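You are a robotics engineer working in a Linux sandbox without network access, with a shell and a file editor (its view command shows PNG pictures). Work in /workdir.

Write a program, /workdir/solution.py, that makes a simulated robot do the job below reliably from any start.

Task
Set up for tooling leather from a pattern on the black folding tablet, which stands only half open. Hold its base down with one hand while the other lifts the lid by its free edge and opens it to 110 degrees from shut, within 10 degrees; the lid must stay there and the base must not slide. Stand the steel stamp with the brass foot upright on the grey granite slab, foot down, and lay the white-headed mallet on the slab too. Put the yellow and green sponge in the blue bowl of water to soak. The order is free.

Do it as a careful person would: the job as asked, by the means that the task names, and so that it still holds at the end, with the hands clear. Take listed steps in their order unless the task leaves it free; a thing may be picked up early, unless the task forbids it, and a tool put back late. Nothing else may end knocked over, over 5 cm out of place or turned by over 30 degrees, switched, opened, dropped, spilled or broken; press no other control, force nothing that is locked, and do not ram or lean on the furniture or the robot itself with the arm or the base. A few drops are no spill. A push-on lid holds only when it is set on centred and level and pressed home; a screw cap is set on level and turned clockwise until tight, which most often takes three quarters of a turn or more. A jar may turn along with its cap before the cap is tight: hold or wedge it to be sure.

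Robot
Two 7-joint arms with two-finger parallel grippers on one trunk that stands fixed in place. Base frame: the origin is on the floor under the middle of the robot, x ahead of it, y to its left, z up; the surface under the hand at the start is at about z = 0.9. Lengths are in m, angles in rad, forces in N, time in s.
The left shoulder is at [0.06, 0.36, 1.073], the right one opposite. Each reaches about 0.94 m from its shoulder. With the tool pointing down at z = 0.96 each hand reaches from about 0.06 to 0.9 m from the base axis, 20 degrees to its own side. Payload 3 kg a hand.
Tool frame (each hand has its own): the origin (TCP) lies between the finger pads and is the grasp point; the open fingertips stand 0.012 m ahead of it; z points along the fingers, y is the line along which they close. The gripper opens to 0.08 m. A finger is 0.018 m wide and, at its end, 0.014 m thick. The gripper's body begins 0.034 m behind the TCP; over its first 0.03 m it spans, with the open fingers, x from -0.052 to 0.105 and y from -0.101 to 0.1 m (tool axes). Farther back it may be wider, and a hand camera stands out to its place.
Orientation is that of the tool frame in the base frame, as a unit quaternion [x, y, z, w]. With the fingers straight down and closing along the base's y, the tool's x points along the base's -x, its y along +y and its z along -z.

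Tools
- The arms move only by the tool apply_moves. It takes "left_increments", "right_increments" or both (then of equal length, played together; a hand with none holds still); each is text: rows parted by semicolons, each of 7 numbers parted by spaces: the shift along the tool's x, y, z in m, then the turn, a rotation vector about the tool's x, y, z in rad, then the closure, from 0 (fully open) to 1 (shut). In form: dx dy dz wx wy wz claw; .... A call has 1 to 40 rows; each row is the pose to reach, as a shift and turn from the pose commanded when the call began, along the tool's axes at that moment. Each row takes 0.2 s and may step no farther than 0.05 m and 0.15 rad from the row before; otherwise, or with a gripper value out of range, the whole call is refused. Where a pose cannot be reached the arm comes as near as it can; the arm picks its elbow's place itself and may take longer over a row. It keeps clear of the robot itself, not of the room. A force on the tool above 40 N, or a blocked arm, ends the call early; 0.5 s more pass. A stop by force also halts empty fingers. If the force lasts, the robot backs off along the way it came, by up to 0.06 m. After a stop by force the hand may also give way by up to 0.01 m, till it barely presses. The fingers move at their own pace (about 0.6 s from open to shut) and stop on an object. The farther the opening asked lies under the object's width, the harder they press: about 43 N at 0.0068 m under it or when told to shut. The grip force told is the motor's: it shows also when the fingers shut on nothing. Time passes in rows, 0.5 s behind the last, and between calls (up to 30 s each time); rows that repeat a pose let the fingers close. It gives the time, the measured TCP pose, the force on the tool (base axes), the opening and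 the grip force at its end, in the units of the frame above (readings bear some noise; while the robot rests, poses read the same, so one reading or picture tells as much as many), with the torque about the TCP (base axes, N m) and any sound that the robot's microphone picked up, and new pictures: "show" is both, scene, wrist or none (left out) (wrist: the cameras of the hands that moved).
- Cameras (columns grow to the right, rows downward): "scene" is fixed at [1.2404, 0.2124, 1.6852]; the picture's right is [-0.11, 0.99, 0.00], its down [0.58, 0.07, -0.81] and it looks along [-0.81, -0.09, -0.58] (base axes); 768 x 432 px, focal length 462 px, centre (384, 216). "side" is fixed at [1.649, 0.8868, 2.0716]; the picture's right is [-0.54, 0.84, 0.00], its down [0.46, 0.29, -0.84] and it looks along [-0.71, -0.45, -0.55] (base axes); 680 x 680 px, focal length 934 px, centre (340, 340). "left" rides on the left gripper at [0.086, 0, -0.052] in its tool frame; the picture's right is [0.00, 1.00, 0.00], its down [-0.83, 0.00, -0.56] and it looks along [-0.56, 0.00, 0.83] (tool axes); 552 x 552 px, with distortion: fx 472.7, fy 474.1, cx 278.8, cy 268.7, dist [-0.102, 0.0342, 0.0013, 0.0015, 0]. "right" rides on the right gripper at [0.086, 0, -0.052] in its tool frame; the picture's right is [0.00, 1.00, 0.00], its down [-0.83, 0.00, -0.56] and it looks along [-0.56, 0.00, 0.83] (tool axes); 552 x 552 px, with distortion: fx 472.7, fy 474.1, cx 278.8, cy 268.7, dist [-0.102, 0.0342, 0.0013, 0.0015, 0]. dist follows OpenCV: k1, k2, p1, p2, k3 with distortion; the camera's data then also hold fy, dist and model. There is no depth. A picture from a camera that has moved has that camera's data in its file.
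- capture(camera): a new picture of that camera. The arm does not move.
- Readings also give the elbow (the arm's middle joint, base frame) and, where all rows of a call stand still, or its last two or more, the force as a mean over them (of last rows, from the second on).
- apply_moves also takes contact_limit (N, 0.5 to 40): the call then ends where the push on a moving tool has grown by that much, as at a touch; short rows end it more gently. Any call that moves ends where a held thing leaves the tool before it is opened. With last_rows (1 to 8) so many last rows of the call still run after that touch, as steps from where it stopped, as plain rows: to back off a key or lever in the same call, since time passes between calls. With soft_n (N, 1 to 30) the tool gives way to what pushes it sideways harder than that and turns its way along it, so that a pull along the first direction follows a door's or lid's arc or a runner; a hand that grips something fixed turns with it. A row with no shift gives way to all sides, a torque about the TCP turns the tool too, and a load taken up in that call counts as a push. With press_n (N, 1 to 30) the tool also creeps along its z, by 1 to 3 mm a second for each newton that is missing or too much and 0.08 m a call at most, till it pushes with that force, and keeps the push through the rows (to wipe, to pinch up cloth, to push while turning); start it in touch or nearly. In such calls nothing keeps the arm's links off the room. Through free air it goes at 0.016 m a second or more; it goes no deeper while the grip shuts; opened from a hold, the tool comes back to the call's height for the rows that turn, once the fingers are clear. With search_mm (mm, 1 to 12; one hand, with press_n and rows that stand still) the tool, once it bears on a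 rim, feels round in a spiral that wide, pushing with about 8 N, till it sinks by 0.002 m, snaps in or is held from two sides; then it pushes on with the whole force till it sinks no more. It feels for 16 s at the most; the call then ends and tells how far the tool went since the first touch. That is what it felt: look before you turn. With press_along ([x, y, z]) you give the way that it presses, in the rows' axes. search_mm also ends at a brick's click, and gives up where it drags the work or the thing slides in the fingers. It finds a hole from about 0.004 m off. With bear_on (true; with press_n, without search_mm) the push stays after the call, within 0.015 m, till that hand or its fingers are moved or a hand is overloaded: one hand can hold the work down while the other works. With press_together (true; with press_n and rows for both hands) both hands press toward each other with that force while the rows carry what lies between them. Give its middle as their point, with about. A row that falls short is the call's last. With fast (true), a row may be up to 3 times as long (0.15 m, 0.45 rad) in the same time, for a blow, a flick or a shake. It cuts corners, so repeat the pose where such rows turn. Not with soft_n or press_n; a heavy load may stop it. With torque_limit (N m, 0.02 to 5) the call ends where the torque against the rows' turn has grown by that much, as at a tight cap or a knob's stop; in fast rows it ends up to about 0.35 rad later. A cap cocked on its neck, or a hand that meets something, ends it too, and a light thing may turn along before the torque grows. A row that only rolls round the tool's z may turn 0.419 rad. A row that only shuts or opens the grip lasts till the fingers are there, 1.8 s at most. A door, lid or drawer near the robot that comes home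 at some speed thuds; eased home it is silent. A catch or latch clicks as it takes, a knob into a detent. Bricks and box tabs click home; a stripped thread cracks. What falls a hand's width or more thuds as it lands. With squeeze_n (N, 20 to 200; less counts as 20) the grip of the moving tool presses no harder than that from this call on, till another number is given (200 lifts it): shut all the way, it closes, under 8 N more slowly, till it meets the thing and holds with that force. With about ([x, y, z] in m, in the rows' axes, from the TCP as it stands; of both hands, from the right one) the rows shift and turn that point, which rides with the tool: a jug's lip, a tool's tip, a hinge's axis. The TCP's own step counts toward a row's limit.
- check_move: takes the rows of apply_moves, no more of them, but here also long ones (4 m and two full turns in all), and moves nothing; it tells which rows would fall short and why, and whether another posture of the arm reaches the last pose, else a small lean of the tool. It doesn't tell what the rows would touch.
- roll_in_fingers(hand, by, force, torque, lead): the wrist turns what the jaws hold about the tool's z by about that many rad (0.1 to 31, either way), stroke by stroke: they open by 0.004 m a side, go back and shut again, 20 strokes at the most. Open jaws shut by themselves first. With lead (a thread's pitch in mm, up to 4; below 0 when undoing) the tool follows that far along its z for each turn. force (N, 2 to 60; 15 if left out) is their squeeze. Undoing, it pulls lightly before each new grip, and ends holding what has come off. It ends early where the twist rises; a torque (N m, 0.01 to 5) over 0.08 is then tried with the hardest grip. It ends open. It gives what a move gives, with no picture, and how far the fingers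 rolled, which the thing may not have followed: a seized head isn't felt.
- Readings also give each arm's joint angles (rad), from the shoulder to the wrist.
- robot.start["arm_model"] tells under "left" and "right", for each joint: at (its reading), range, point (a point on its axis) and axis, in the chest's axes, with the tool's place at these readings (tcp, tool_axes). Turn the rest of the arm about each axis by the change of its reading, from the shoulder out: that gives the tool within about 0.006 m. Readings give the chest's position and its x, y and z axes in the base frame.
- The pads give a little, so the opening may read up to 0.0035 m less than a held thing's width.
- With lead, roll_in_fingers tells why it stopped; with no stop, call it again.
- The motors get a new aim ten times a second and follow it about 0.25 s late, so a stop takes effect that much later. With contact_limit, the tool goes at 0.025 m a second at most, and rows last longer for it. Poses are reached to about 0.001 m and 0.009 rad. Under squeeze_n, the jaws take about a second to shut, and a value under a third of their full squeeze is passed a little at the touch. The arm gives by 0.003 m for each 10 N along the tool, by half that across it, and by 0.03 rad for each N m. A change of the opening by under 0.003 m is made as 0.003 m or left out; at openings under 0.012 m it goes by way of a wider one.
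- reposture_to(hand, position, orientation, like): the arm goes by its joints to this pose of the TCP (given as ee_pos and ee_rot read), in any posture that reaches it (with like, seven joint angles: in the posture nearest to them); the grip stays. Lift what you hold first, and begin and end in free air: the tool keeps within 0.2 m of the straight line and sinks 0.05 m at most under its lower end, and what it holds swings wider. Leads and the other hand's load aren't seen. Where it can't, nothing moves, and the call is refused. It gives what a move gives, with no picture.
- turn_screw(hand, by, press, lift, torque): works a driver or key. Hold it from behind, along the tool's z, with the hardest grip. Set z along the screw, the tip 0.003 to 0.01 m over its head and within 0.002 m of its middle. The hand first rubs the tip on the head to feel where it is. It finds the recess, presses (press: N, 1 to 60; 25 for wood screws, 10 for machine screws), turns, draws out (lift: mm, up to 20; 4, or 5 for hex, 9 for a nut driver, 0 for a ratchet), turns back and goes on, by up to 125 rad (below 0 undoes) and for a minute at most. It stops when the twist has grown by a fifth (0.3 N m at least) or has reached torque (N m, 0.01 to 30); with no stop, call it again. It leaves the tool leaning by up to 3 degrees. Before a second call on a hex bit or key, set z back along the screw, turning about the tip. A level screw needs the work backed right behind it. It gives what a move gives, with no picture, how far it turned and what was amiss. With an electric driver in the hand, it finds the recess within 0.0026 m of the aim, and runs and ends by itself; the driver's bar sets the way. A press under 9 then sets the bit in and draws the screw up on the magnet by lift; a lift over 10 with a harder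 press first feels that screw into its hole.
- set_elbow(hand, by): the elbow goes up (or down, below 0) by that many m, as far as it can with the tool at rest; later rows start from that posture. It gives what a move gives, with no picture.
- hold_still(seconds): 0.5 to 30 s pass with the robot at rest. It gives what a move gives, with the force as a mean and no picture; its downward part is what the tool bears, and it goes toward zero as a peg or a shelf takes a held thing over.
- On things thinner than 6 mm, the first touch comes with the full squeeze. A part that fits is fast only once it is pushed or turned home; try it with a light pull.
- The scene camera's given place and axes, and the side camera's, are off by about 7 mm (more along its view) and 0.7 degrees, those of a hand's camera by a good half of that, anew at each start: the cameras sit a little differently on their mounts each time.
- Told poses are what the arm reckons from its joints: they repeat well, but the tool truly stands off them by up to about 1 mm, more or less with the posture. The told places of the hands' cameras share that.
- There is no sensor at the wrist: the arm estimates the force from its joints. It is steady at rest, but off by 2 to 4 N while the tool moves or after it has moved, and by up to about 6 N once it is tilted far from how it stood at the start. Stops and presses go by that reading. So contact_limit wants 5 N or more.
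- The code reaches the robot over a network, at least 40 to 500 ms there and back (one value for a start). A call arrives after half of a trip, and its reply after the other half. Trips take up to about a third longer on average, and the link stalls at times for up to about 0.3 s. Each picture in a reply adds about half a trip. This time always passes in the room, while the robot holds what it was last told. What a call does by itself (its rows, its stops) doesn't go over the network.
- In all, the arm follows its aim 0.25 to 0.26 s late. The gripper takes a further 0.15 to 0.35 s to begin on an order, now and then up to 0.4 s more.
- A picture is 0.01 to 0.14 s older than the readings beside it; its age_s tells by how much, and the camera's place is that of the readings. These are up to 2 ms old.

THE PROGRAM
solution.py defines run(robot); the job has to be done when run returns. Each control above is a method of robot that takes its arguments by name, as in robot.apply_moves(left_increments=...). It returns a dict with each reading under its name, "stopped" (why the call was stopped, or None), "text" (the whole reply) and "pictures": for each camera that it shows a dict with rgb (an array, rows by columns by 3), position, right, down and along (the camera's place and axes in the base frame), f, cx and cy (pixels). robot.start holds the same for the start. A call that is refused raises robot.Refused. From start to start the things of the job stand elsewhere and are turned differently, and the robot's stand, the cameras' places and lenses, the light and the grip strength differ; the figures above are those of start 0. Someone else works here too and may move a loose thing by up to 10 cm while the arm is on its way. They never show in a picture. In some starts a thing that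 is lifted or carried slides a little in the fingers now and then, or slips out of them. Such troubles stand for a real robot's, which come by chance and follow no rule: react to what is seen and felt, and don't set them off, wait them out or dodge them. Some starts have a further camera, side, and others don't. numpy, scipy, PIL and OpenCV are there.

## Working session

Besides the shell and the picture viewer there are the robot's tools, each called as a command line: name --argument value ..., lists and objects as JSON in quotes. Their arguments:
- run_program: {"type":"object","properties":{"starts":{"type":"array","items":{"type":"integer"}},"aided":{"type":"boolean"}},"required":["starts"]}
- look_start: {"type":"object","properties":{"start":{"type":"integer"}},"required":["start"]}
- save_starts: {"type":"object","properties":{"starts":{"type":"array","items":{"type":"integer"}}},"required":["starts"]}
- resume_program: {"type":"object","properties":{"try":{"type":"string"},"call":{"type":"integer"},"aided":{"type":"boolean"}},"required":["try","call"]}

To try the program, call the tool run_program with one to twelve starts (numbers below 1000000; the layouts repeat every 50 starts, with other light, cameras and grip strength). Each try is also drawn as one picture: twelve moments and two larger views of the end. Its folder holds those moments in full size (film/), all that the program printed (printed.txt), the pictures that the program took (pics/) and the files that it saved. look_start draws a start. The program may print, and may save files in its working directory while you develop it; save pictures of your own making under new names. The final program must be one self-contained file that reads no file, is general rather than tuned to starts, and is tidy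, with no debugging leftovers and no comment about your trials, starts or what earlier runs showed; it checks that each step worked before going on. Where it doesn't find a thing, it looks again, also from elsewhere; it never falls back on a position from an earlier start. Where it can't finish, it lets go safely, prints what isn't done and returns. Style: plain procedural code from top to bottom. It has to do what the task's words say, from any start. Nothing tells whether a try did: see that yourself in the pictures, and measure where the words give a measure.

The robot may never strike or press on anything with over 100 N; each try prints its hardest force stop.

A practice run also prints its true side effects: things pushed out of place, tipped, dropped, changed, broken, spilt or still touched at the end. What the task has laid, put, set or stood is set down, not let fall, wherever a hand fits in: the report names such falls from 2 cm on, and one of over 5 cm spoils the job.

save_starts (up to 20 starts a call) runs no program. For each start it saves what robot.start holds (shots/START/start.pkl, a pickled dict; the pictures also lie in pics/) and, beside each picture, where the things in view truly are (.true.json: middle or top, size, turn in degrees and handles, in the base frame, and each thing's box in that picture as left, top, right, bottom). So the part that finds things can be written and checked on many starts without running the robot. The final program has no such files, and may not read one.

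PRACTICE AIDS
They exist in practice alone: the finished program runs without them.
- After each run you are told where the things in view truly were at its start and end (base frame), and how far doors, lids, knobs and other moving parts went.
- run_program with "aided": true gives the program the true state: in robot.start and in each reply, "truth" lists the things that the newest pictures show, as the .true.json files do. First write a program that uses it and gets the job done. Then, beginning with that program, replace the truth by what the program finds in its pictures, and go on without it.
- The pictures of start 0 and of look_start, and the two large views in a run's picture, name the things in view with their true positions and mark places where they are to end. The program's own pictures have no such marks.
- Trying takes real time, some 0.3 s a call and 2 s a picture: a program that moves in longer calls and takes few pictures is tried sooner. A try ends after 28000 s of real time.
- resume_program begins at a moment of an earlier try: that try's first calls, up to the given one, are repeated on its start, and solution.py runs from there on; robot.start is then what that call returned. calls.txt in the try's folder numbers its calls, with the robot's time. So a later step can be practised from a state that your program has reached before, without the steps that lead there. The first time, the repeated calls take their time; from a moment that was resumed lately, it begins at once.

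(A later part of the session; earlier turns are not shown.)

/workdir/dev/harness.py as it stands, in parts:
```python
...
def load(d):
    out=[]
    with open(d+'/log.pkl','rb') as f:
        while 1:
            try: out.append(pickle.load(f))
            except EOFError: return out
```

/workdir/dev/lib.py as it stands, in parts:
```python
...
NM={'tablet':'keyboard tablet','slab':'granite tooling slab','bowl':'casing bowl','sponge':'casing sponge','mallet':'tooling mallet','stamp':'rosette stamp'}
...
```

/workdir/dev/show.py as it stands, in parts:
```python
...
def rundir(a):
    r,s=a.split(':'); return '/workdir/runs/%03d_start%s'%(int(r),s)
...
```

```bash
cd /workdir/dev
cat > jumps.py <<'P'
from show import *
for a in sys.argv[1:]:
    d=rundir(a); L=load(d); last={}; out=[]
    for n,(nm,k,r) in enumerate(L):
        if 'left_ee_pos' in r: hands=np.array([r['left_ee_pos'],r['right_ee_pos']])
        for t in r.get('truth',[]):
            if 'key' in t['name'] and 'keyboard' not in t['name'] or 'lid' in t['name']: continue
            c=np.array(t.get('centre') or t['top'])
            if t['name'] in last and np.linalg.norm((c-last[t['name']][1])[:2])>0.008:
                m,c0,dist0=last[t['name']]; 
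                if dist0>0.085 or t['name'] not in (NM['mallet'],NM['stamp'],NM['sponge']): out.append('%s #%d-%d d=%s hand %.2f/%.2f'%(t['name'],m,n,(c-c0).round(3),dist0,np.linalg.norm(hands-c,axis=1).min()))
            last[t['name']]=(n,c,np.linalg.norm(hands-c,axis=1).min())
    print(a,out)
P
python jumps.py 7:0 7:2 7:3 7:17 8:2 8:3 8:5 8:6 8:7 8:8 8:9 8:10 8:15; for s in 2 3 5 6 7 8 9 10 15; do grep -A5 "set_down.*True" ../runs/008_start$s/trace.txt | grep "feel_down\|set_opening" | head -2| sed 's/^ *//' | cut -c1-120; done
```

```text
7:0 ['cut glass tumbler #31-53 d=[0.208 0.206 0.   ] hand 0.42/0.41', 'cut glass tumbler #55-206 d=[-0.208 -0.206  0.   ] hand 0.41/0.42']
7:2 []
7:3 ['leather coaster #30-58 d=[ 0.    -0.208  0.   ] hand 0.38/0.31', 'leather coaster #58-58 d=[0.    0.208 0.   ] hand 0.31/0.32', 'leather coaster #58-59 d=[ 0.    -0.208  0.   ] hand 0.32/0.31', 'leather coaster #59-59 d=[0.    0.208 0.   ] hand 0.31/0.32', 'leather coaster #59-60 d=[ 0.    -0.208  0.   ] hand 0.32/0.31', 'leather coaster #60-60 d=[0.    0.208 0.   ] hand 0.31/0.32', 'leather coaster #60-61 d=[ 0.    -0.208  0.   ] hand 0.32/0.29', 'leather coaster #61-61 d=[0.    0.208 0.   ] hand 0.29/0.31', 'leather coaster #61-62 d=[ 0.    -0.208  0.   ] hand 0.31/0.29', 'leather coaster #62-62 d=[0.    0.208 0.   ] hand 0.29/0.31', 'leather coaster #62-63 d=[ 0.    -0.208  0.   ] hand 0.31/0.29', 'leather coaster #63-63 d=[0.    0.208 0.   ] hand 0.29/0.31', 'leather coaster #63-64 d=[ 0.    -0.208  0.   ] hand 0.31/0.29', 'leather coaster #64-64 d=[0.    0.208 0.   ] hand 0.29/0.30', 'leather coaster #64-65 d=[ 0.    -0.208  0.   ] hand 0.30/0.29', 'leather coaster #65-65 d=[0.    0.208 0.   ] hand 0.29/0.30', 'leather coaster #65-66 d=[ 0.    -0.208  0.   ] hand 0.30/0.29',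 'leather coaster #66-66 d=[0.    0.208 0.   ] hand 0.29/0.30', 'leather coaster #66-67 d=[ 0.    -0.208  0.   ] hand 0.30/0.29', 'leather coaster #67-67 d=[0.    0.208 0.   ] hand 0.29/0.30', 'leather coaster #67-68 d=[ 0.    -0.208  0.   ] hand 0.30/0.29', 'leather coaster #68-68 d=[0.    0.208 0.   ] hand 0.29/0.30', 'leather coaster #68-69 d=[ 0.    -0.208  0.   ] hand 0.30/0.29', 'leather coaster #69-69 d=[0.    0.208 0.   ] hand 0.29/0.30', 'leather coaster #69-70 d=[ 0.    -0.208  0.   ] hand 0.30/0.29', 'leather coaster #70-70 d=[0.    0.208 0.   ] hand 0.29/0.30']
7:17 ['leather coaster #26-26 d=[ 0.    -0.208  0.   ] hand 0.42/0.44', 'leather coaster #26-27 d=[0.    0.208 0.   ] hand 0.44/0.42', 'leather coaster #27-27 d=[ 0.    -0.208  0.   ] hand 0.42/0.44', 'leather coaster #27-28 d=[0.    0.208 0.   ] hand 0.44/0.42', 'leather coaster #28-28 d=[ 0.    -0.208  0.   ] hand 0.42/0.44', 'leather coaster #28-29 d=[0.    0.208 0.   ] hand 0.44/0.42', 'leather coaster #29-29 d=[ 0.    -0.208  0.   ] hand 0.42/0.44', 'leather coaster #29-30 d=[0.    0.208 0.   ] hand 0.44/0.42', 'leather coaster #30-30 d=[ 0.    -0.208  0.   ] hand 0.42/0.44', 'leather coaster #30-31 d=[0.    0.208 0.   ] hand 0.44/0.42', 'leather coaster #31-31 d=[ 0.    -0.208  0.   ] hand 0.42/0.44', 'leather coaster #31-32 d=[0.    0.208 0.   ] hand 0.44/0.25', 'leather coaster #44-103 d=[ 0.    -0.208  0.   ] hand 0.23/0.25', 'leather coaster #103-103 d=[0.    0.208 0.   ] hand 0.25/0.28', 'cut glass tumbler #103-103 d=[ 0.208 -0.002  0.   ] hand 0.23/0.43', 'leather coaster #103-103 d=[ 0.208 -0.208  0.   ] hand 0.28/0.44', 'cut glass tumbler #103-104 d=[-0.208  0.002  0.   ] hand 0.43/0.23', 'leather coaster #103-104 d=[-0.208  0.     0.   ] hand 0.44/0.25', 'leather coaster #104-104 d=[0.    0.208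 0.   ] hand 0.25/0.28', 'cut glass tumbler #104-104 d=[ 0.208 -0.002  0.   ] hand 0.23/0.43', 'leather coaster #104-104 d=[ 0.208 -0.208  0.   ] hand 0.28/0.44', 'cut glass tumbler #104-105 d=[-0.208  0.002  0.   ] hand 0.43/0.23', 'leather coaster #104-105 d=[-0.208  0.     0.   ] hand 0.44/0.25', 'leather coaster #105-105 d=[0.    0.208 0.   ] hand 0.25/0.28', 'cut glass tumbler #105-105 d=[ 0.208 -0.002  0.   ] hand 0.23/0.43', 'leather coaster #105-105 d=[ 0.208 -0.208  0.   ] hand 0.28/0.44', 'cut glass tumbler #105-106 d=[-0.208  0.002  0.   ] hand 0.43/0.22', 'leather coaster #105-106 d=[-0.208  0.     0.   ] hand 0.44/0.23', 'leather coaster #106-106 d=[0.    0.208 0.   ] hand 0.23/0.27', 'cut glass tumbler #106-106 d=[ 0.208 -0.002  0.   ] hand 0.22/0.43', 'leather coaster #106-106 d=[ 0.208 -0.208  0.   ] hand 0.27/0.43', 'cut glass tumbler #106-107 d=[-0.208  0.002  0.   ] hand 0.43/0.22', 'leather coaster #106-107 d=[-0.208  0.     0.   ] hand 0.43/0.23', 'leather coaster #107-107 d=[0.    0.208 0.   ] hand 0.23/0.27', 'cut glass tumbler #107-107 d=[ 0.208 -0.002  0.   ] hand 0.22/0.43', 'leather coaster #107-107 d=[ 0.208 -0.208  0.   ] hand 0.27/0.43', 'cut glass tumbler #107-108 d=[-0.208  0.002  0.   ] hand 0.43/0.22', 'leather coaster #107-108 d=[-0.208  0.     0.   ] hand 0.43/0.23', 'leather coaster #108-108 d=[0.    0.208 0.   ] hand 0.23/0.27', 'cut glass tumbler #108-108 d=[ 0.208 -0.002  0.   ] hand 0.22/0.43', 'leather coaster #108-108 d=[ 0.208 -0.208  0.   ] hand 0.27/0.43', 'cut glass tumbler #108-109 d=[-0.208  0.002  0.   ] hand 0.43/0.23', 'leather coaster #108-109 d=[-0.208  0.     0.   ] hand 0.43/0.23', 'leather coaster #109-109 d=[0.    0.208 0.   ] hand 0.23/0.26', 'cut glass tumbler #109-109 d=[ 0.208 -0.002  0.   ] hand 0.23/0.43', 'leather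 coaster #109-109 d=[ 0.208 -0.208  0.   ] hand 0.26/0.43', 'cut glass tumbler #109-110 d=[-0.208  0.002  0.   ] hand 0.43/0.22', 'leather coaster #109-110 d=[-0.208  0.     0.   ] hand 0.43/0.23', 'leather coaster #110-110 d=[0.    0.208 0.   ] hand 0.23/0.26', 'cut glass tumbler #110-110 d=[ 0.208 -0.002  0.   ] hand 0.22/0.43', 'leather coaster #110-110 d=[ 0.208 -0.208  0.   ] hand 0.26/0.43', 'cut glass tumbler #110-111 d=[-0.208  0.002  0.   ] hand 0.43/0.22', 'leather coaster #110-111 d=[-0.208  0.     0.   ] hand 0.43/0.23', 'leather coaster #111-111 d=[0.    0.208 0.   ] hand 0.23/0.26', 'cut glass tumbler #111-111 d=[ 0.208 -0.002  0.   ] hand 0.22/0.43', 'leather coaster #111-111 d=[ 0.208 -0.208  0.   ] hand 0.26/0.43', 'cut glass tumbler #111-112 d=[-0.208  0.002  0.   ] hand 0.43/0.22', 'leather coaster #111-112 d=[-0.208  0.     0.   ] hand 0.43/0.23', 'leather coaster #112-112 d=[0.    0.208 0.   ] hand 0.23/0.26', 'cut glass tumbler #112-112 d=[ 0.208 -0.002  0.   ] hand 0.22/0.43', 'leather coaster #112-112 d=[ 0.208 -0.208  0.   ] hand 0.26/0.43', 'cut glass tumbler #112-113 d=[-0.208  0.002  0.   ] hand 0.43/0.22', 'leather coaster #112-113 d=[-0.208  0.     0.   ] hand 0.43/0.23', 'leather coaster #113-113 d=[0.    0.208 0.   ] hand 0.23/0.26', 'cut glass tumbler #113-113 d=[ 0.208 -0.002  0.   ] hand 0.22/0.43', 'leather coaster #113-113 d=[ 0.208 -0.208  0.   ] hand 0.26/0.43', 'cut glass tumbler #113-114 d=[-0.208  0.002  0.   ] hand 0.43/0.22', 'leather coaster #113-114 d=[-0.208  0.     0.   ] hand 0.43/0.23', 'leather coaster #114-114 d=[0.    0.208 0.   ] hand 0.23/0.26', 'cut glass tumbler #114-114 d=[ 0.208 -0.002  0.   ] hand 0.22/0.43', 'leather coaster #114-114 d=[ 0.208 -0.208  0.   ] hand 0.26/0.43', 'cut glass tumbler #114-115 d=[-0.208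  0.002  0.   ] hand 0.43/0.22', 'leather coaster #114-115 d=[-0.208  0.     0.   ] hand 0.43/0.23', 'leather coaster #115-115 d=[0.    0.208 0.   ] hand 0.23/0.26', 'cut glass tumbler #115-115 d=[ 0.208 -0.002  0.   ] hand 0.22/0.43', 'leather coaster #115-115 d=[ 0.208 -0.208  0.   ] hand 0.26/0.43', 'leather coaster #115-116 d=[-0.208  0.208  0.   ] hand 0.43/0.22', 'cut glass tumbler #115-188 d=[-0.208  0.002  0.   ] hand 0.43/0.40', 'leather coaster #188-188 d=[ 0.    -0.208  0.   ] hand 0.42/0.44', 'leather coaster #188-189 d=[0.    0.208 0.   ] hand 0.44/0.42', 'leather coaster #189-189 d=[ 0.    -0.208  0.   ] hand 0.42/0.44', 'leather coaster #189-190 d=[0.    0.208 0.   ] hand 0.44/0.42', 'leather coaster #190-190 d=[ 0.    -0.208  0.   ] hand 0.42/0.44', 'leather coaster #190-191 d=[0.    0.208 0.   ] hand 0.44/0.42', 'leather coaster #191-191 d=[ 0.    -0.208  0.   ] hand 0.42/0.44', 'leather coaster #191-192 d=[0.    0.208 0.   ] hand 0.44/0.42', 'leather coaster #192-192 d=[ 0.    -0.208  0.   ] hand 0.42/0.44', 'leather coaster #192-193 d=[0.    0.208 0.   ] hand 0.44/0.42', 'leather coaster #193-193 d=[ 0.    -0.208  0.   ] hand 0.42/0.44', 'leather coaster #193-231 d=[0.    0.208 0.   ] hand 0.44/0.42', 'leather coaster #231-231 d=[ 0.    -0.208  0.   ] hand 0.42/0.44', 'leather coaster #231-232 d=[0.    0.208 0.   ] hand 0.44/0.42', 'leather coaster #232-232 d=[ 0.    -0.208  0.   ] hand 0.42/0.44', 'leather coaster #232-233 d=[0.    0.208 0.   ] hand 0.44/0.42', 'leather coaster #233-233 d=[ 0.    -0.208  0.   ] hand 0.42/0.44', 'leather coaster #233-234 d=[0.    0.208 0.   ] hand 0.44/0.42', 'leather coaster #234-234 d=[ 0.    -0.208  0.   ] hand 0.42/0.44', 'leather coaster #234-235 d=[0.    0.208 0.   ] hand 0.44/0.42', 'leather coaster #235-235 d=[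 0.    -0.208  0.   ] hand 0.42/0.44', 'leather coaster #235-281 d=[0.    0.208 0.   ] hand 0.44/0.42', 'leather coaster #281-281 d=[ 0.    -0.208  0.   ] hand 0.42/0.44', 'leather coaster #281-282 d=[0.    0.208 0.   ] hand 0.44/0.42', 'leather coaster #282-282 d=[ 0.    -0.208  0.   ] hand 0.42/0.44', 'leather coaster #282-283 d=[0.    0.208 0.   ] hand 0.44/0.42', 'leather coaster #283-283 d=[ 0.    -0.208  0.   ] hand 0.42/0.44', 'leather coaster #283-284 d=[0.    0.208 0.   ] hand 0.44/0.42', 'leather coaster #284-284 d=[ 0.    -0.208  0.   ] hand 0.42/0.44', 'leather coaster #284-285 d=[0.    0.208 0.   ] hand 0.44/0.42', 'leather coaster #285-285 d=[ 0.    -0.208  0.   ] hand 0.42/0.44']
8:2 []
8:3 ['leather coaster #32-60 d=[ 0.    -0.208  0.   ] hand 0.38/0.31', 'leather coaster #60-60 d=[0.    0.208 0.   ] hand 0.31/0.32', 'leather coaster #60-61 d=[ 0.    -0.208  0.   ] hand 0.32/0.31', 'leather coaster #61-61 d=[0.    0.208 0.   ] hand 0.31/0.32', 'leather coaster #61-62 d=[ 0.    -0.208  0.   ] hand 0.32/0.31', 'leather coaster #62-62 d=[0.    0.208 0.   ] hand 0.31/0.32', 'leather coaster #62-63 d=[ 0.    -0.208  0.   ] hand 0.32/0.30', 'leather coaster #63-63 d=[0.    0.208 0.   ] hand 0.30/0.31', 'leather coaster #63-64 d=[ 0.    -0.208  0.   ] hand 0.31/0.30', 'leather coaster #64-64 d=[0.    0.208 0.   ] hand 0.30/0.31', 'leather coaster #64-65 d=[ 0.    -0.208  0.   ] hand 0.31/0.30', 'leather coaster #65-65 d=[0.    0.208 0.   ] hand 0.30/0.31', 'leather coaster #65-66 d=[ 0.    -0.208  0.   ] hand 0.31/0.29', 'leather coaster #66-66 d=[0.    0.208 0.   ] hand 0.29/0.30', 'leather coaster #66-67 d=[ 0.    -0.208  0.   ] hand 0.30/0.29', 'leather coaster #67-67 d=[0.    0.208 0.   ] hand 0.29/0.30', 'leather coaster #67-68 d=[ 0.    -0.208  0.   ] hand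 0.30/0.29', 'leather coaster #68-68 d=[0.    0.208 0.   ] hand 0.29/0.30', 'leather coaster #68-69 d=[ 0.    -0.208  0.   ] hand 0.30/0.29', 'leather coaster #69-69 d=[0.    0.208 0.   ] hand 0.29/0.30', 'leather coaster #69-70 d=[ 0.    -0.208  0.   ] hand 0.30/0.29', 'leather coaster #70-70 d=[0.    0.208 0.   ] hand 0.29/0.30', 'leather coaster #70-71 d=[ 0.    -0.208  0.   ] hand 0.30/0.29', 'leather coaster #71-71 d=[0.    0.208 0.   ] hand 0.29/0.30', 'leather coaster #71-72 d=[ 0.    -0.208  0.   ] hand 0.30/0.29', 'leather coaster #72-72 d=[0.    0.208 0.   ] hand 0.29/0.30']
8:5 ['cut glass tumbler #26-26 d=[0.208 0.206 0.   ] hand 0.41/0.41', 'leather coaster #26-26 d=[ 0.    -0.208  0.   ] hand 0.37/0.45', 'leather coaster #26-26 d=[0.208 0.208 0.   ] hand 0.45/0.45', 'leather coaster #26-27 d=[-0.208  0.     0.   ] hand 0.45/0.37', 'cut glass tumbler #26-27 d=[-0.208 -0.206  0.   ] hand 0.41/0.41', 'cut glass tumbler #27-27 d=[0.208 0.206 0.   ] hand 0.41/0.41', 'leather coaster #27-27 d=[ 0.    -0.208  0.   ] hand 0.37/0.45', 'leather coaster #27-27 d=[0.208 0.208 0.   ] hand 0.45/0.45', 'leather coaster #27-28 d=[-0.208  0.     0.   ] hand 0.45/0.37', 'cut glass tumbler #27-28 d=[-0.208 -0.206  0.   ] hand 0.41/0.41', 'cut glass tumbler #28-28 d=[0.208 0.206 0.   ] hand 0.41/0.41', 'leather coaster #28-28 d=[ 0.    -0.208  0.   ] hand 0.37/0.45', 'leather coaster #28-28 d=[0.208 0.208 0.   ] hand 0.45/0.45', 'leather coaster #28-29 d=[-0.208  0.     0.   ] hand 0.45/0.37', 'cut glass tumbler #28-29 d=[-0.208 -0.206  0.   ] hand 0.41/0.41', 'cut glass tumbler #29-29 d=[0.208 0.206 0.   ] hand 0.41/0.41', 'leather coaster #29-29 d=[ 0.    -0.208  0.   ] hand 0.37/0.45', 'leather coaster #29-29 d=[0.208 0.208 0.   ] hand 0.45/0.45', 'leather coaster #29-30 d=[-0.208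  0.     0.   ] hand 0.45/0.37', 'cut glass tumbler #29-30 d=[-0.208 -0.206  0.   ] hand 0.41/0.41', 'cut glass tumbler #30-30 d=[0.208 0.206 0.   ] hand 0.41/0.41', 'leather coaster #30-30 d=[ 0.    -0.208  0.   ] hand 0.37/0.45', 'leather coaster #30-30 d=[0.208 0.208 0.   ] hand 0.45/0.45', 'leather coaster #30-31 d=[-0.208  0.     0.   ] hand 0.45/0.37', 'cut glass tumbler #30-31 d=[-0.208 -0.206  0.   ] hand 0.41/0.41', 'cut glass tumbler #31-31 d=[0.208 0.206 0.   ] hand 0.41/0.41', 'leather coaster #31-31 d=[ 0.    -0.208  0.   ] hand 0.37/0.45', 'leather coaster #31-31 d=[0.208 0.208 0.   ] hand 0.45/0.45', 'leather coaster #31-32 d=[-0.208  0.     0.   ] hand 0.45/0.37', 'cut glass tumbler #31-32 d=[-0.208 -0.206  0.   ] hand 0.41/0.41', 'cut glass tumbler #32-32 d=[0.208 0.206 0.   ] hand 0.41/0.41', 'leather coaster #32-32 d=[ 0.    -0.208  0.   ] hand 0.37/0.45', 'leather coaster #32-32 d=[0.208 0.208 0.   ] hand 0.45/0.45', 'cut glass tumbler #32-225 d=[-0.208 -0.206  0.   ] hand 0.41/0.42', 'leather coaster #32-230 d=[-0.208  0.     0.   ] hand 0.45/0.37', 'cut glass tumbler #230-230 d=[0.208 0.206 0.   ] hand 0.41/0.41', 'leather coaster #230-230 d=[ 0.    -0.208  0.   ] hand 0.37/0.45', 'leather coaster #230-230 d=[0.208 0.208 0.   ] hand 0.45/0.45', 'leather coaster #230-231 d=[-0.208  0.     0.   ] hand 0.45/0.37', 'cut glass tumbler #230-231 d=[-0.208 -0.206  0.   ] hand 0.41/0.41', 'cut glass tumbler #231-231 d=[0.208 0.206 0.   ] hand 0.41/0.41', 'leather coaster #231-231 d=[ 0.    -0.208  0.   ] hand 0.37/0.45', 'leather coaster #231-231 d=[0.208 0.208 0.   ] hand 0.45/0.45', 'leather coaster #231-232 d=[-0.208  0.     0.   ] hand 0.45/0.37', 'cut glass tumbler #231-232 d=[-0.208 -0.206  0.   ] hand 0.41/0.41', 'cut glass tumbler #232-232 d=[0.208 0.206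 0.   ] hand 0.41/0.41', 'leather coaster #232-232 d=[ 0.    -0.208  0.   ] hand 0.37/0.45', 'leather coaster #232-232 d=[0.208 0.208 0.   ] hand 0.45/0.45', 'leather coaster #232-233 d=[-0.208  0.     0.   ] hand 0.45/0.37', 'cut glass tumbler #232-233 d=[-0.208 -0.206  0.   ] hand 0.41/0.41', 'cut glass tumbler #233-233 d=[0.208 0.206 0.   ] hand 0.41/0.41', 'leather coaster #233-233 d=[ 0.    -0.208  0.   ] hand 0.37/0.45', 'leather coaster #233-233 d=[0.208 0.208 0.   ] hand 0.45/0.45', 'leather coaster #233-234 d=[-0.208  0.     0.   ] hand 0.45/0.37', 'cut glass tumbler #233-234 d=[-0.208 -0.206  0.   ] hand 0.41/0.41', 'cut glass tumbler #234-234 d=[0.208 0.206 0.   ] hand 0.41/0.41', 'leather coaster #234-234 d=[ 0.    -0.208  0.   ] hand 0.37/0.45', 'leather coaster #234-234 d=[0.208 0.208 0.   ] hand 0.45/0.45', 'leather coaster #234-235 d=[-0.208  0.     0.   ] hand 0.45/0.37', 'cut glass tumbler #234-235 d=[-0.208 -0.206  0.   ] hand 0.41/0.41', 'cut glass tumbler #235-235 d=[0.208 0.206 0.   ] hand 0.41/0.41', 'leather coaster #235-235 d=[ 0.    -0.208  0.   ] hand 0.37/0.45', 'leather coaster #235-235 d=[0.208 0.208 0.   ] hand 0.45/0.45', 'leather coaster #235-236 d=[-0.208  0.     0.   ] hand 0.45/0.37', 'cut glass tumbler #235-236 d=[-0.208 -0.206  0.   ] hand 0.41/0.41', 'cut glass tumbler #236-236 d=[0.208 0.206 0.   ] hand 0.41/0.41', 'leather coaster #236-236 d=[ 0.    -0.208  0.   ] hand 0.37/0.45', 'leather coaster #236-236 d=[0.208 0.208 0.   ] hand 0.45/0.45', 'cut glass tumbler #236-270 d=[-0.208 -0.206  0.   ] hand 0.41/0.42', 'leather coaster #236-275 d=[-0.208  0.     0.   ] hand 0.45/0.37', 'cut glass tumbler #275-275 d=[0.208 0.206 0.   ] hand 0.41/0.41', 'leather coaster #275-275 d=[ 0.    -0.208  0.   ] hand 0.37/0.45', 'leather coaster #275-275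 d=[0.208 0.208 0.   ] hand 0.45/0.45', 'leather coaster #275-276 d=[-0.208  0.     0.   ] hand 0.45/0.37', 'cut glass tumbler #275-276 d=[-0.208 -0.206  0.   ] hand 0.41/0.41', 'cut glass tumbler #276-276 d=[0.208 0.206 0.   ] hand 0.41/0.41', 'leather coaster #276-276 d=[ 0.    -0.208  0.   ] hand 0.37/0.45', 'leather coaster #276-276 d=[0.208 0.208 0.   ] hand 0.45/0.45', 'leather coaster #276-277 d=[-0.208  0.     0.   ] hand 0.45/0.37', 'cut glass tumbler #276-277 d=[-0.208 -0.206  0.   ] hand 0.41/0.41', 'cut glass tumbler #277-277 d=[0.208 0.206 0.   ] hand 0.41/0.41', 'leather coaster #277-277 d=[ 0.    -0.208  0.   ] hand 0.37/0.45', 'leather coaster #277-277 d=[0.208 0.208 0.   ] hand 0.45/0.45', 'leather coaster #277-278 d=[-0.208  0.     0.   ] hand 0.45/0.37', 'cut glass tumbler #277-278 d=[-0.208 -0.206  0.   ] hand 0.41/0.41', 'cut glass tumbler #278-278 d=[0.208 0.206 0.   ] hand 0.41/0.41', 'leather coaster #278-278 d=[ 0.    -0.208  0.   ] hand 0.37/0.45', 'leather coaster #278-278 d=[0.208 0.208 0.   ] hand 0.45/0.45', 'leather coaster #278-279 d=[-0.208  0.     0.   ] hand 0.45/0.37', 'cut glass tumbler #278-279 d=[-0.208 -0.206  0.   ] hand 0.41/0.41', 'cut glass tumbler #279-279 d=[0.208 0.206 0.   ] hand 0.41/0.41', 'leather coaster #279-279 d=[ 0.    -0.208  0.   ] hand 0.37/0.45', 'leather coaster #279-279 d=[0.208 0.208 0.   ] hand 0.45/0.45', 'leather coaster #279-280 d=[-0.208  0.     0.   ] hand 0.45/0.37', 'cut glass tumbler #279-280 d=[-0.208 -0.206  0.   ] hand 0.41/0.41', 'cut glass tumbler #280-280 d=[0.208 0.206 0.   ] hand 0.41/0.41', 'leather coaster #280-280 d=[ 0.    -0.208  0.   ] hand 0.37/0.45', 'leather coaster #280-280 d=[0.208 0.208 0.   ] hand 0.45/0.45', 'leather coaster #280-281 d=[-0.208  0.     0.   ] hand 0.45/0.37', 'cut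 glass tumbler #280-281 d=[-0.208 -0.206  0.   ] hand 0.41/0.41', 'cut glass tumbler #281-281 d=[0.208 0.206 0.   ] hand 0.41/0.41', 'leather coaster #281-281 d=[ 0.    -0.208  0.   ] hand 0.37/0.45', 'leather coaster #281-281 d=[0.208 0.208 0.   ] hand 0.45/0.45', 'cut glass tumbler #281-315 d=[-0.208 -0.206  0.   ] hand 0.41/0.42', 'leather coaster #281-320 d=[-0.208  0.     0.   ] hand 0.45/0.37', 'cut glass tumbler #320-320 d=[0.208 0.206 0.   ] hand 0.41/0.41', 'leather coaster #320-320 d=[ 0.    -0.208  0.   ] hand 0.37/0.45', 'leather coaster #320-320 d=[0.208 0.208 0.   ] hand 0.45/0.45', 'leather coaster #320-321 d=[-0.208  0.     0.   ] hand 0.45/0.37', 'cut glass tumbler #320-321 d=[-0.208 -0.206  0.   ] hand 0.41/0.41', 'cut glass tumbler #321-321 d=[0.208 0.206 0.   ] hand 0.41/0.41', 'leather coaster #321-321 d=[ 0.    -0.208  0.   ] hand 0.37/0.45', 'leather coaster #321-321 d=[0.208 0.208 0.   ] hand 0.45/0.45', 'leather coaster #321-322 d=[-0.208  0.     0.   ] hand 0.45/0.37', 'cut glass tumbler #321-322 d=[-0.208 -0.206  0.   ] hand 0.41/0.41', 'cut glass tumbler #322-322 d=[0.208 0.206 0.   ] hand 0.41/0.41', 'leather coaster #322-322 d=[ 0.    -0.208  0.   ] hand 0.37/0.45', 'leather coaster #322-322 d=[0.208 0.208 0.   ] hand 0.45/0.45', 'leather coaster #322-323 d=[-0.208  0.     0.   ] hand 0.45/0.37', 'cut glass tumbler #322-323 d=[-0.208 -0.206  0.   ] hand 0.41/0.41', 'cut glass tumbler #323-323 d=[0.208 0.206 0.   ] hand 0.41/0.41', 'leather coaster #323-323 d=[ 0.    -0.208  0.   ] hand 0.37/0.45', 'leather coaster #323-323 d=[0.208 0.208 0.   ] hand 0.45/0.45', 'leather coaster #323-324 d=[-0.208  0.     0.   ] hand 0.45/0.37', 'cut glass tumbler #323-324 d=[-0.208 -0.206  0.   ] hand 0.41/0.41', 'cut glass tumbler #324-324 d=[0.208 0.206 0.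   ] hand 0.41/0.41', 'leather coaster #324-324 d=[ 0.    -0.208  0.   ] hand 0.37/0.45', 'leather coaster #324-324 d=[0.208 0.208 0.   ] hand 0.45/0.45', 'leather coaster #324-325 d=[-0.208  0.     0.   ] hand 0.45/0.37', 'cut glass tumbler #324-325 d=[-0.208 -0.206  0.   ] hand 0.41/0.41', 'cut glass tumbler #325-325 d=[0.208 0.206 0.   ] hand 0.41/0.41', 'leather coaster #325-325 d=[ 0.    -0.208  0.   ] hand 0.37/0.45', 'leather coaster #325-325 d=[0.208 0.208 0.   ] hand 0.45/0.45', 'leather coaster #325-326 d=[-0.208  0.     0.   ] hand 0.45/0.37', 'cut glass tumbler #325-326 d=[-0.208 -0.206  0.   ] hand 0.41/0.41', 'cut glass tumbler #326-326 d=[0.208 0.206 0.   ] hand 0.41/0.41', 'leather coaster #326-326 d=[ 0.    -0.208  0.   ] hand 0.37/0.45', 'leather coaster #326-326 d=[0.208 0.208 0.   ] hand 0.45/0.45', 'cut glass tumbler #326-360 d=[-0.208 -0.206  0.   ] hand 0.41/0.42', 'leather coaster #326-365 d=[-0.208  0.     0.   ] hand 0.45/0.37', 'cut glass tumbler #365-365 d=[0.208 0.206 0.   ] hand 0.41/0.41', 'leather coaster #365-365 d=[ 0.    -0.208  0.   ] hand 0.37/0.45', 'leather coaster #365-365 d=[0.208 0.208 0.   ] hand 0.45/0.45', 'leather coaster #365-366 d=[-0.208  0.     0.   ] hand 0.45/0.37', 'cut glass tumbler #365-366 d=[-0.208 -0.206  0.   ] hand 0.41/0.41', 'cut glass tumbler #366-366 d=[0.208 0.206 0.   ] hand 0.41/0.41', 'leather coaster #366-366 d=[ 0.    -0.208  0.   ] hand 0.37/0.45', 'leather coaster #366-366 d=[0.208 0.208 0.   ] hand 0.45/0.45', 'leather coaster #366-367 d=[-0.208  0.     0.   ] hand 0.45/0.37', 'cut glass tumbler #366-367 d=[-0.208 -0.206  0.   ] hand 0.41/0.41', 'cut glass tumbler #367-367 d=[0.208 0.206 0.   ] hand 0.41/0.41', 'leather coaster #367-367 d=[ 0.    -0.208  0.   ] hand 0.37/0.45', 'leather coaster #367-367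 d=[0.208 0.208 0.   ] hand 0.45/0.45', 'leather coaster #367-368 d=[-0.208  0.     0.   ] hand 0.45/0.37', 'cut glass tumbler #367-368 d=[-0.208 -0.206  0.   ] hand 0.41/0.41', 'cut glass tumbler #368-368 d=[0.208 0.206 0.   ] hand 0.41/0.41', 'leather coaster #368-368 d=[ 0.    -0.208  0.   ] hand 0.37/0.45', 'leather coaster #368-368 d=[0.208 0.208 0.   ] hand 0.45/0.45', 'leather coaster #368-369 d=[-0.208  0.     0.   ] hand 0.45/0.37', 'cut glass tumbler #368-369 d=[-0.208 -0.206  0.   ] hand 0.41/0.41', 'cut glass tumbler #369-369 d=[0.208 0.206 0.   ] hand 0.41/0.41', 'leather coaster #369-369 d=[ 0.    -0.208  0.   ] hand 0.37/0.45', 'leather coaster #369-369 d=[0.208 0.208 0.   ] hand 0.45/0.45', 'leather coaster #369-370 d=[-0.208  0.     0.   ] hand 0.45/0.37', 'cut glass tumbler #369-370 d=[-0.208 -0.206  0.   ] hand 0.41/0.41', 'cut glass tumbler #370-370 d=[0.208 0.206 0.   ] hand 0.41/0.41', 'leather coaster #370-370 d=[ 0.    -0.208  0.   ] hand 0.37/0.45', 'leather coaster #370-370 d=[0.208 0.208 0.   ] hand 0.45/0.45', 'leather coaster #370-371 d=[-0.208  0.     0.   ] hand 0.45/0.37', 'cut glass tumbler #370-371 d=[-0.208 -0.206  0.   ] hand 0.41/0.41', 'cut glass tumbler #371-371 d=[0.208 0.206 0.   ] hand 0.41/0.41', 'leather coaster #371-371 d=[ 0.    -0.208  0.   ] hand 0.37/0.45', 'leather coaster #371-371 d=[0.208 0.208 0.   ] hand 0.45/0.45']
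< truncated lines 8-11 >
...23', 'leather coaster #46-46 d=[0.208 0.    0.   ] hand 0.18/0.23', 'cut glass tumbler #46-46 d=[ 0.114  0.188 -0.011] hand 0.23/0.27', 'leather coaster #46-47 d=[-0.208  0.     0.   ] hand 0.23/0.18', 'cut glass tumbler #46-47 d=[-0.114 -0.188  0.011] hand 0.27/0.23', 'leather coaster #47-47 d=[0.208 0.    0.   ] hand 0.18/0.23', 'cut glass tumbler #47-47 d=[ 0.114  0.188 -0.011] hand 0.23/0.27', 'leather coaster #47-48 d=[-0.208  0.     0.   ] hand 0.23/0.18', 'cut glass tumbler #47-48 d=[-0.114 -0.188  0.011] hand 0.27/0.23', 'leather coaster #48-48 d=[0.208 0.    0.   ] hand 0.18/0.23', 'cut glass tumbler #48-48 d=[ 0.114  0.188 -0.011] hand 0.23/0.27', 'leather coaster #48-49 d=[-0.208  0.     0.   ] hand 0.23/0.24', 'cut glass tumbler #48-145 d=[-0.322 -0.394  0.011] hand 0.27/0.32', 'leather coaster #145-145 d=[ 0.    -0.208  0.   ] hand 0.32/0.33', 'leather coaster #145-146 d=[0.    0.208 0.   ] hand 0.33/0.32', 'leather coaster #146-146 d=[ 0.    -0.208  0.   ] hand 0.32/0.33', 'leather coaster #146-147 d=[0.    0.208 0.   ] hand 0.33/0.32', 'leather coaster #147-147 d=[ 0.    -0.208  0.   ] hand 0.32/0.33', 'leather coaster #147-148 d=[0.    0.208 0.   ] hand 0.33/0.31', 'leather coaster #148-148 d=[ 0.    -0.208  0.   ] hand 0.31/0.33', 'leather coaster #148-149 d=[0.    0.208 0.   ] hand 0.33/0.31', 'leather coaster #149-149 d=[ 0.    -0.208  0.   ] hand 0.31/0.33', 'leather coaster #149-150 d=[0.    0.208 0.   ] hand 0.33/0.31', 'leather coaster #150-150 d=[ 0.    -0.208  0.   ] hand 0.31/0.33', 'leather coaster #150-151 d=[0.    0.208 0.   ] hand 0.33/0.31', 'leather coaster #151-151 d=[ 0.    -0.208  0.   ] hand 0.31/0.33', 'leather coaster #151-152 d=[0.    0.208 0.   ] hand 0.33/0.31', 'leather coaster #152-152 d=[ 0.    -0.208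  0.   ] hand 0.31/0.33', 'leather coaster #152-153 d=[0.    0.208 0.   ] hand 0.33/0.31', 'leather coaster #153-153 d=[ 0.    -0.208  0.   ] hand 0.31/0.33', 'leather coaster #153-154 d=[0.    0.208 0.   ] hand 0.33/0.31', 'leather coaster #154-154 d=[ 0.    -0.208  0.   ] hand 0.31/0.33', 'leather coaster #154-155 d=[0.    0.208 0.   ] hand 0.33/0.32', 'leather coaster #155-155 d=[ 0.    -0.208  0.   ] hand 0.32/0.33', 'leather coaster #155-156 d=[0.    0.208 0.   ] hand 0.33/0.32', 'leather coaster #156-156 d=[ 0.    -0.208  0.   ] hand 0.32/0.33', 'leather coaster #156-157 d=[0.    0.208 0.   ] hand 0.33/0.32', 'leather coaster #157-157 d=[ 0.    -0.208  0.   ] hand 0.32/0.33', 'leather coaster #157-292 d=[0.    0.208 0.   ] hand 0.33/0.38']
8:10 ['cut glass tumbler #47-116 d=[-0.322 -0.394  0.011] hand 0.28/0.32', 'leather coaster #116-116 d=[ 0.    -0.208  0.   ] hand 0.31/0.33', 'leather coaster #116-117 d=[0.    0.208 0.   ] hand 0.33/0.31', 'leather coaster #117-117 d=[ 0.    -0.208  0.   ] hand 0.31/0.33', 'leather coaster #117-118 d=[0.    0.208 0.   ] hand 0.33/0.31', 'leather coaster #118-118 d=[ 0.    -0.208  0.   ] hand 0.31/0.33', 'leather coaster #118-119 d=[0.    0.208 0.   ] hand 0.33/0.31', 'leather coaster #119-119 d=[ 0.    -0.208  0.   ] hand 0.31/0.33', 'leather coaster #119-120 d=[0.    0.208 0.   ] hand 0.33/0.31', 'leather coaster #120-120 d=[ 0.    -0.208  0.   ] hand 0.31/0.33', 'leather coaster #120-121 d=[0.    0.208 0.   ] hand 0.33/0.31', 'leather coaster #121-121 d=[ 0.    -0.208  0.   ] hand 0.31/0.33', 'leather coaster #121-122 d=[0.    0.208 0.   ] hand 0.33/0.31', 'leather coaster #122-122 d=[ 0.    -0.208  0.   ] hand 0.31/0.34', 'leather coaster #122-123 d=[0.    0.208 0.   ] hand 0.34/0.31', 'leather coaster #123-123 d=[ 0.    -0.208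  0.   ] hand 0.31/0.34', 'leather coaster #123-124 d=[0.    0.208 0.   ] hand 0.34/0.31', 'leather coaster #124-124 d=[ 0.    -0.208  0.   ] hand 0.31/0.34', 'leather coaster #124-125 d=[0.    0.208 0.   ] hand 0.34/0.31', 'leather coaster #125-125 d=[ 0.    -0.208  0.   ] hand 0.31/0.34', 'leather coaster #125-126 d=[0.    0.208 0.   ] hand 0.34/0.31', 'leather coaster #126-126 d=[ 0.    -0.208  0.   ] hand 0.31/0.34', 'leather coaster #126-127 d=[0.    0.208 0.   ] hand 0.34/0.31', 'leather coaster #127-127 d=[ 0.    -0.208  0.   ] hand 0.31/0.34', 'leather coaster #127-128 d=[0.    0.208 0.   ] hand 0.34/0.31', 'leather coaster #128-128 d=[ 0.    -0.208  0.   ] hand 0.31/0.34', 'leather coaster #128-187 d=[0.    0.208 0.   ] hand 0.34/0.39']
8:15 ['leather coaster #90-90 d=[ 0.    -0.208  0.   ] hand 0.21/0.29', 'leather coaster #90-91 d=[0.    0.208 0.   ] hand 0.29/0.21', 'leather coaster #91-91 d=[ 0.    -0.208  0.   ] hand 0.21/0.29', 'leather coaster #91-92 d=[0.    0.208 0.   ] hand 0.29/0.21', 'leather coaster #92-92 d=[ 0.    -0.208  0.   ] hand 0.21/0.29', 'leather coaster #92-93 d=[0.    0.208 0.   ] hand 0.29/0.19', 'leather coaster #93-93 d=[ 0.    -0.208  0.   ] hand 0.19/0.28', 'leather coaster #93-94 d=[0.    0.208 0.   ] hand 0.28/0.19', 'leather coaster #94-94 d=[ 0.    -0.208  0.   ] hand 0.19/0.28', 'leather coaster #94-95 d=[0.    0.208 0.   ] hand 0.28/0.19', 'leather coaster #95-95 d=[ 0.    -0.208  0.   ] hand 0.19/0.28', 'leather coaster #95-96 d=[0.    0.208 0.   ] hand 0.28/0.18', 'leather coaster #96-96 d=[ 0.    -0.208  0.   ] hand 0.18/0.27', 'leather coaster #96-97 d=[0.    0.208 0.   ] hand 0.27/0.18', 'leather coaster #97-97 d=[ 0.    -0.208  0.   ] hand 0.18/0.27', 'leather coaster #97-98 d=[0.    0.208 0.   ] hand 0.27/0.18', 'leather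 coaster #98-98 d=[ 0.    -0.208  0.   ] hand 0.18/0.27', 'leather coaster #98-99 d=[0.    0.208 0.   ] hand 0.27/0.18', 'leather coaster #99-99 d=[ 0.    -0.208  0.   ] hand 0.18/0.27', 'leather coaster #99-100 d=[0.    0.208 0.   ] hand 0.27/0.18', 'leather coaster #100-100 d=[ 0.    -0.208  0.   ] hand 0.18/0.27', 'leather coaster #100-101 d=[0.    0.208 0.   ] hand 0.27/0.18', 'leather coaster #101-101 d=[ 0.    -0.208  0.   ] hand 0.18/0.27', 'leather coaster #101-102 d=[0.    0.208 0.   ] hand 0.27/0.18', 'leather coaster #102-102 d=[ 0.    -0.208  0.   ] hand 0.18/0.27', 'leather coaster #102-103 d=[0.    0.208 0.   ] hand 0.27/0.29']
<feel_down #174 False l [0.4135, 0.5411, 0.9494] F[-3.5, 0.1, 0.4] w0.0448 g4.9 
<set_opening #175 0.0679 l [0.4135, 0.5412, 0.9484] F[-2.9, 0.2, -0.8] w0.0679 g0.0 
<feel_down #107 False l [0.3384, 0.5318, 0.9504] F[1.8, -0.3, 2.8] w0.0458 g4.3 
<set_opening #108 0.0678 l [0.3384, 0.5318, 0.9504] F[2.3, -0.3, 1.3] w0.0678 g0.1 
<feel_down #198 False l [0.362, 0.1427, 0.9471] F[-0.5, -1.7, 1.8] w0.049 g4.1 
<set_opening #199 0.0679 l [0.3618, 0.1427, 0.9466] F[-1.5, -1.6, 0.7] w0.0679 g0.1 
<feel_down #169 False l [0.3447, 0.5277, 0.95] F[-0.4, 0.2, 1.5] w0.0456 g5.1 
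<set_opening #170 0.0675 l [0.3447, 0.5277, 0.95] F[-0.3, 0.3, 0.3] w0.0675 g0.2 
<feel_down #286 False l [0.4053, 0.4342, 0.9489] F[-0.3, 0.5, 2.3] w0.0447 g4.7 
<set_opening #287 0.0676 l [0.4054, 0.4343, 0.9477] F[0.7, 0.4, 0.3] w0.0676 g0.0 
<feel_down #214 False l [0.3494, 0.4891, 0.9505] F[-1.2, -2.5, 1.4] w0.0442 g5.0 
<set_opening #215 0.0682 l [0.3496, 0.4893, 0.9499] F[-1.0, -2.0, 0.2] w0.0682 g0.1 
<feel_down #189 False l [0.4146, 0.4845, 0.9496] F[-0.9, -0.5, 2.3] w0.0445 g5.1 
<set_opening #190 0.0676 l [0.4145, 0.4845, 0.9496] F[-0.6, 0.4, 0.6] w0.0676 g0.0 
<feel_down #135 False r [0.3837, 0.1188, 0.9471] F[0.7, -0.5, 1.5] w0.0485 g4.5 
<set_opening #136 0.0683 r [0.3839, 0.1183, 0.9472] F[1.4, -2.7, 1.4] w0.0683 g0.0 
<feel_down #110 False r [0.4915, 0.1748, 0.9489] F[0.4, 0.1, 2.0] w0.049 g4.3 
<set_opening #111 0.0676 r [0.4915, 0.1749, 0.9489] F[0.6, 1.6, 1.7] w0.0676 g0.0 
```

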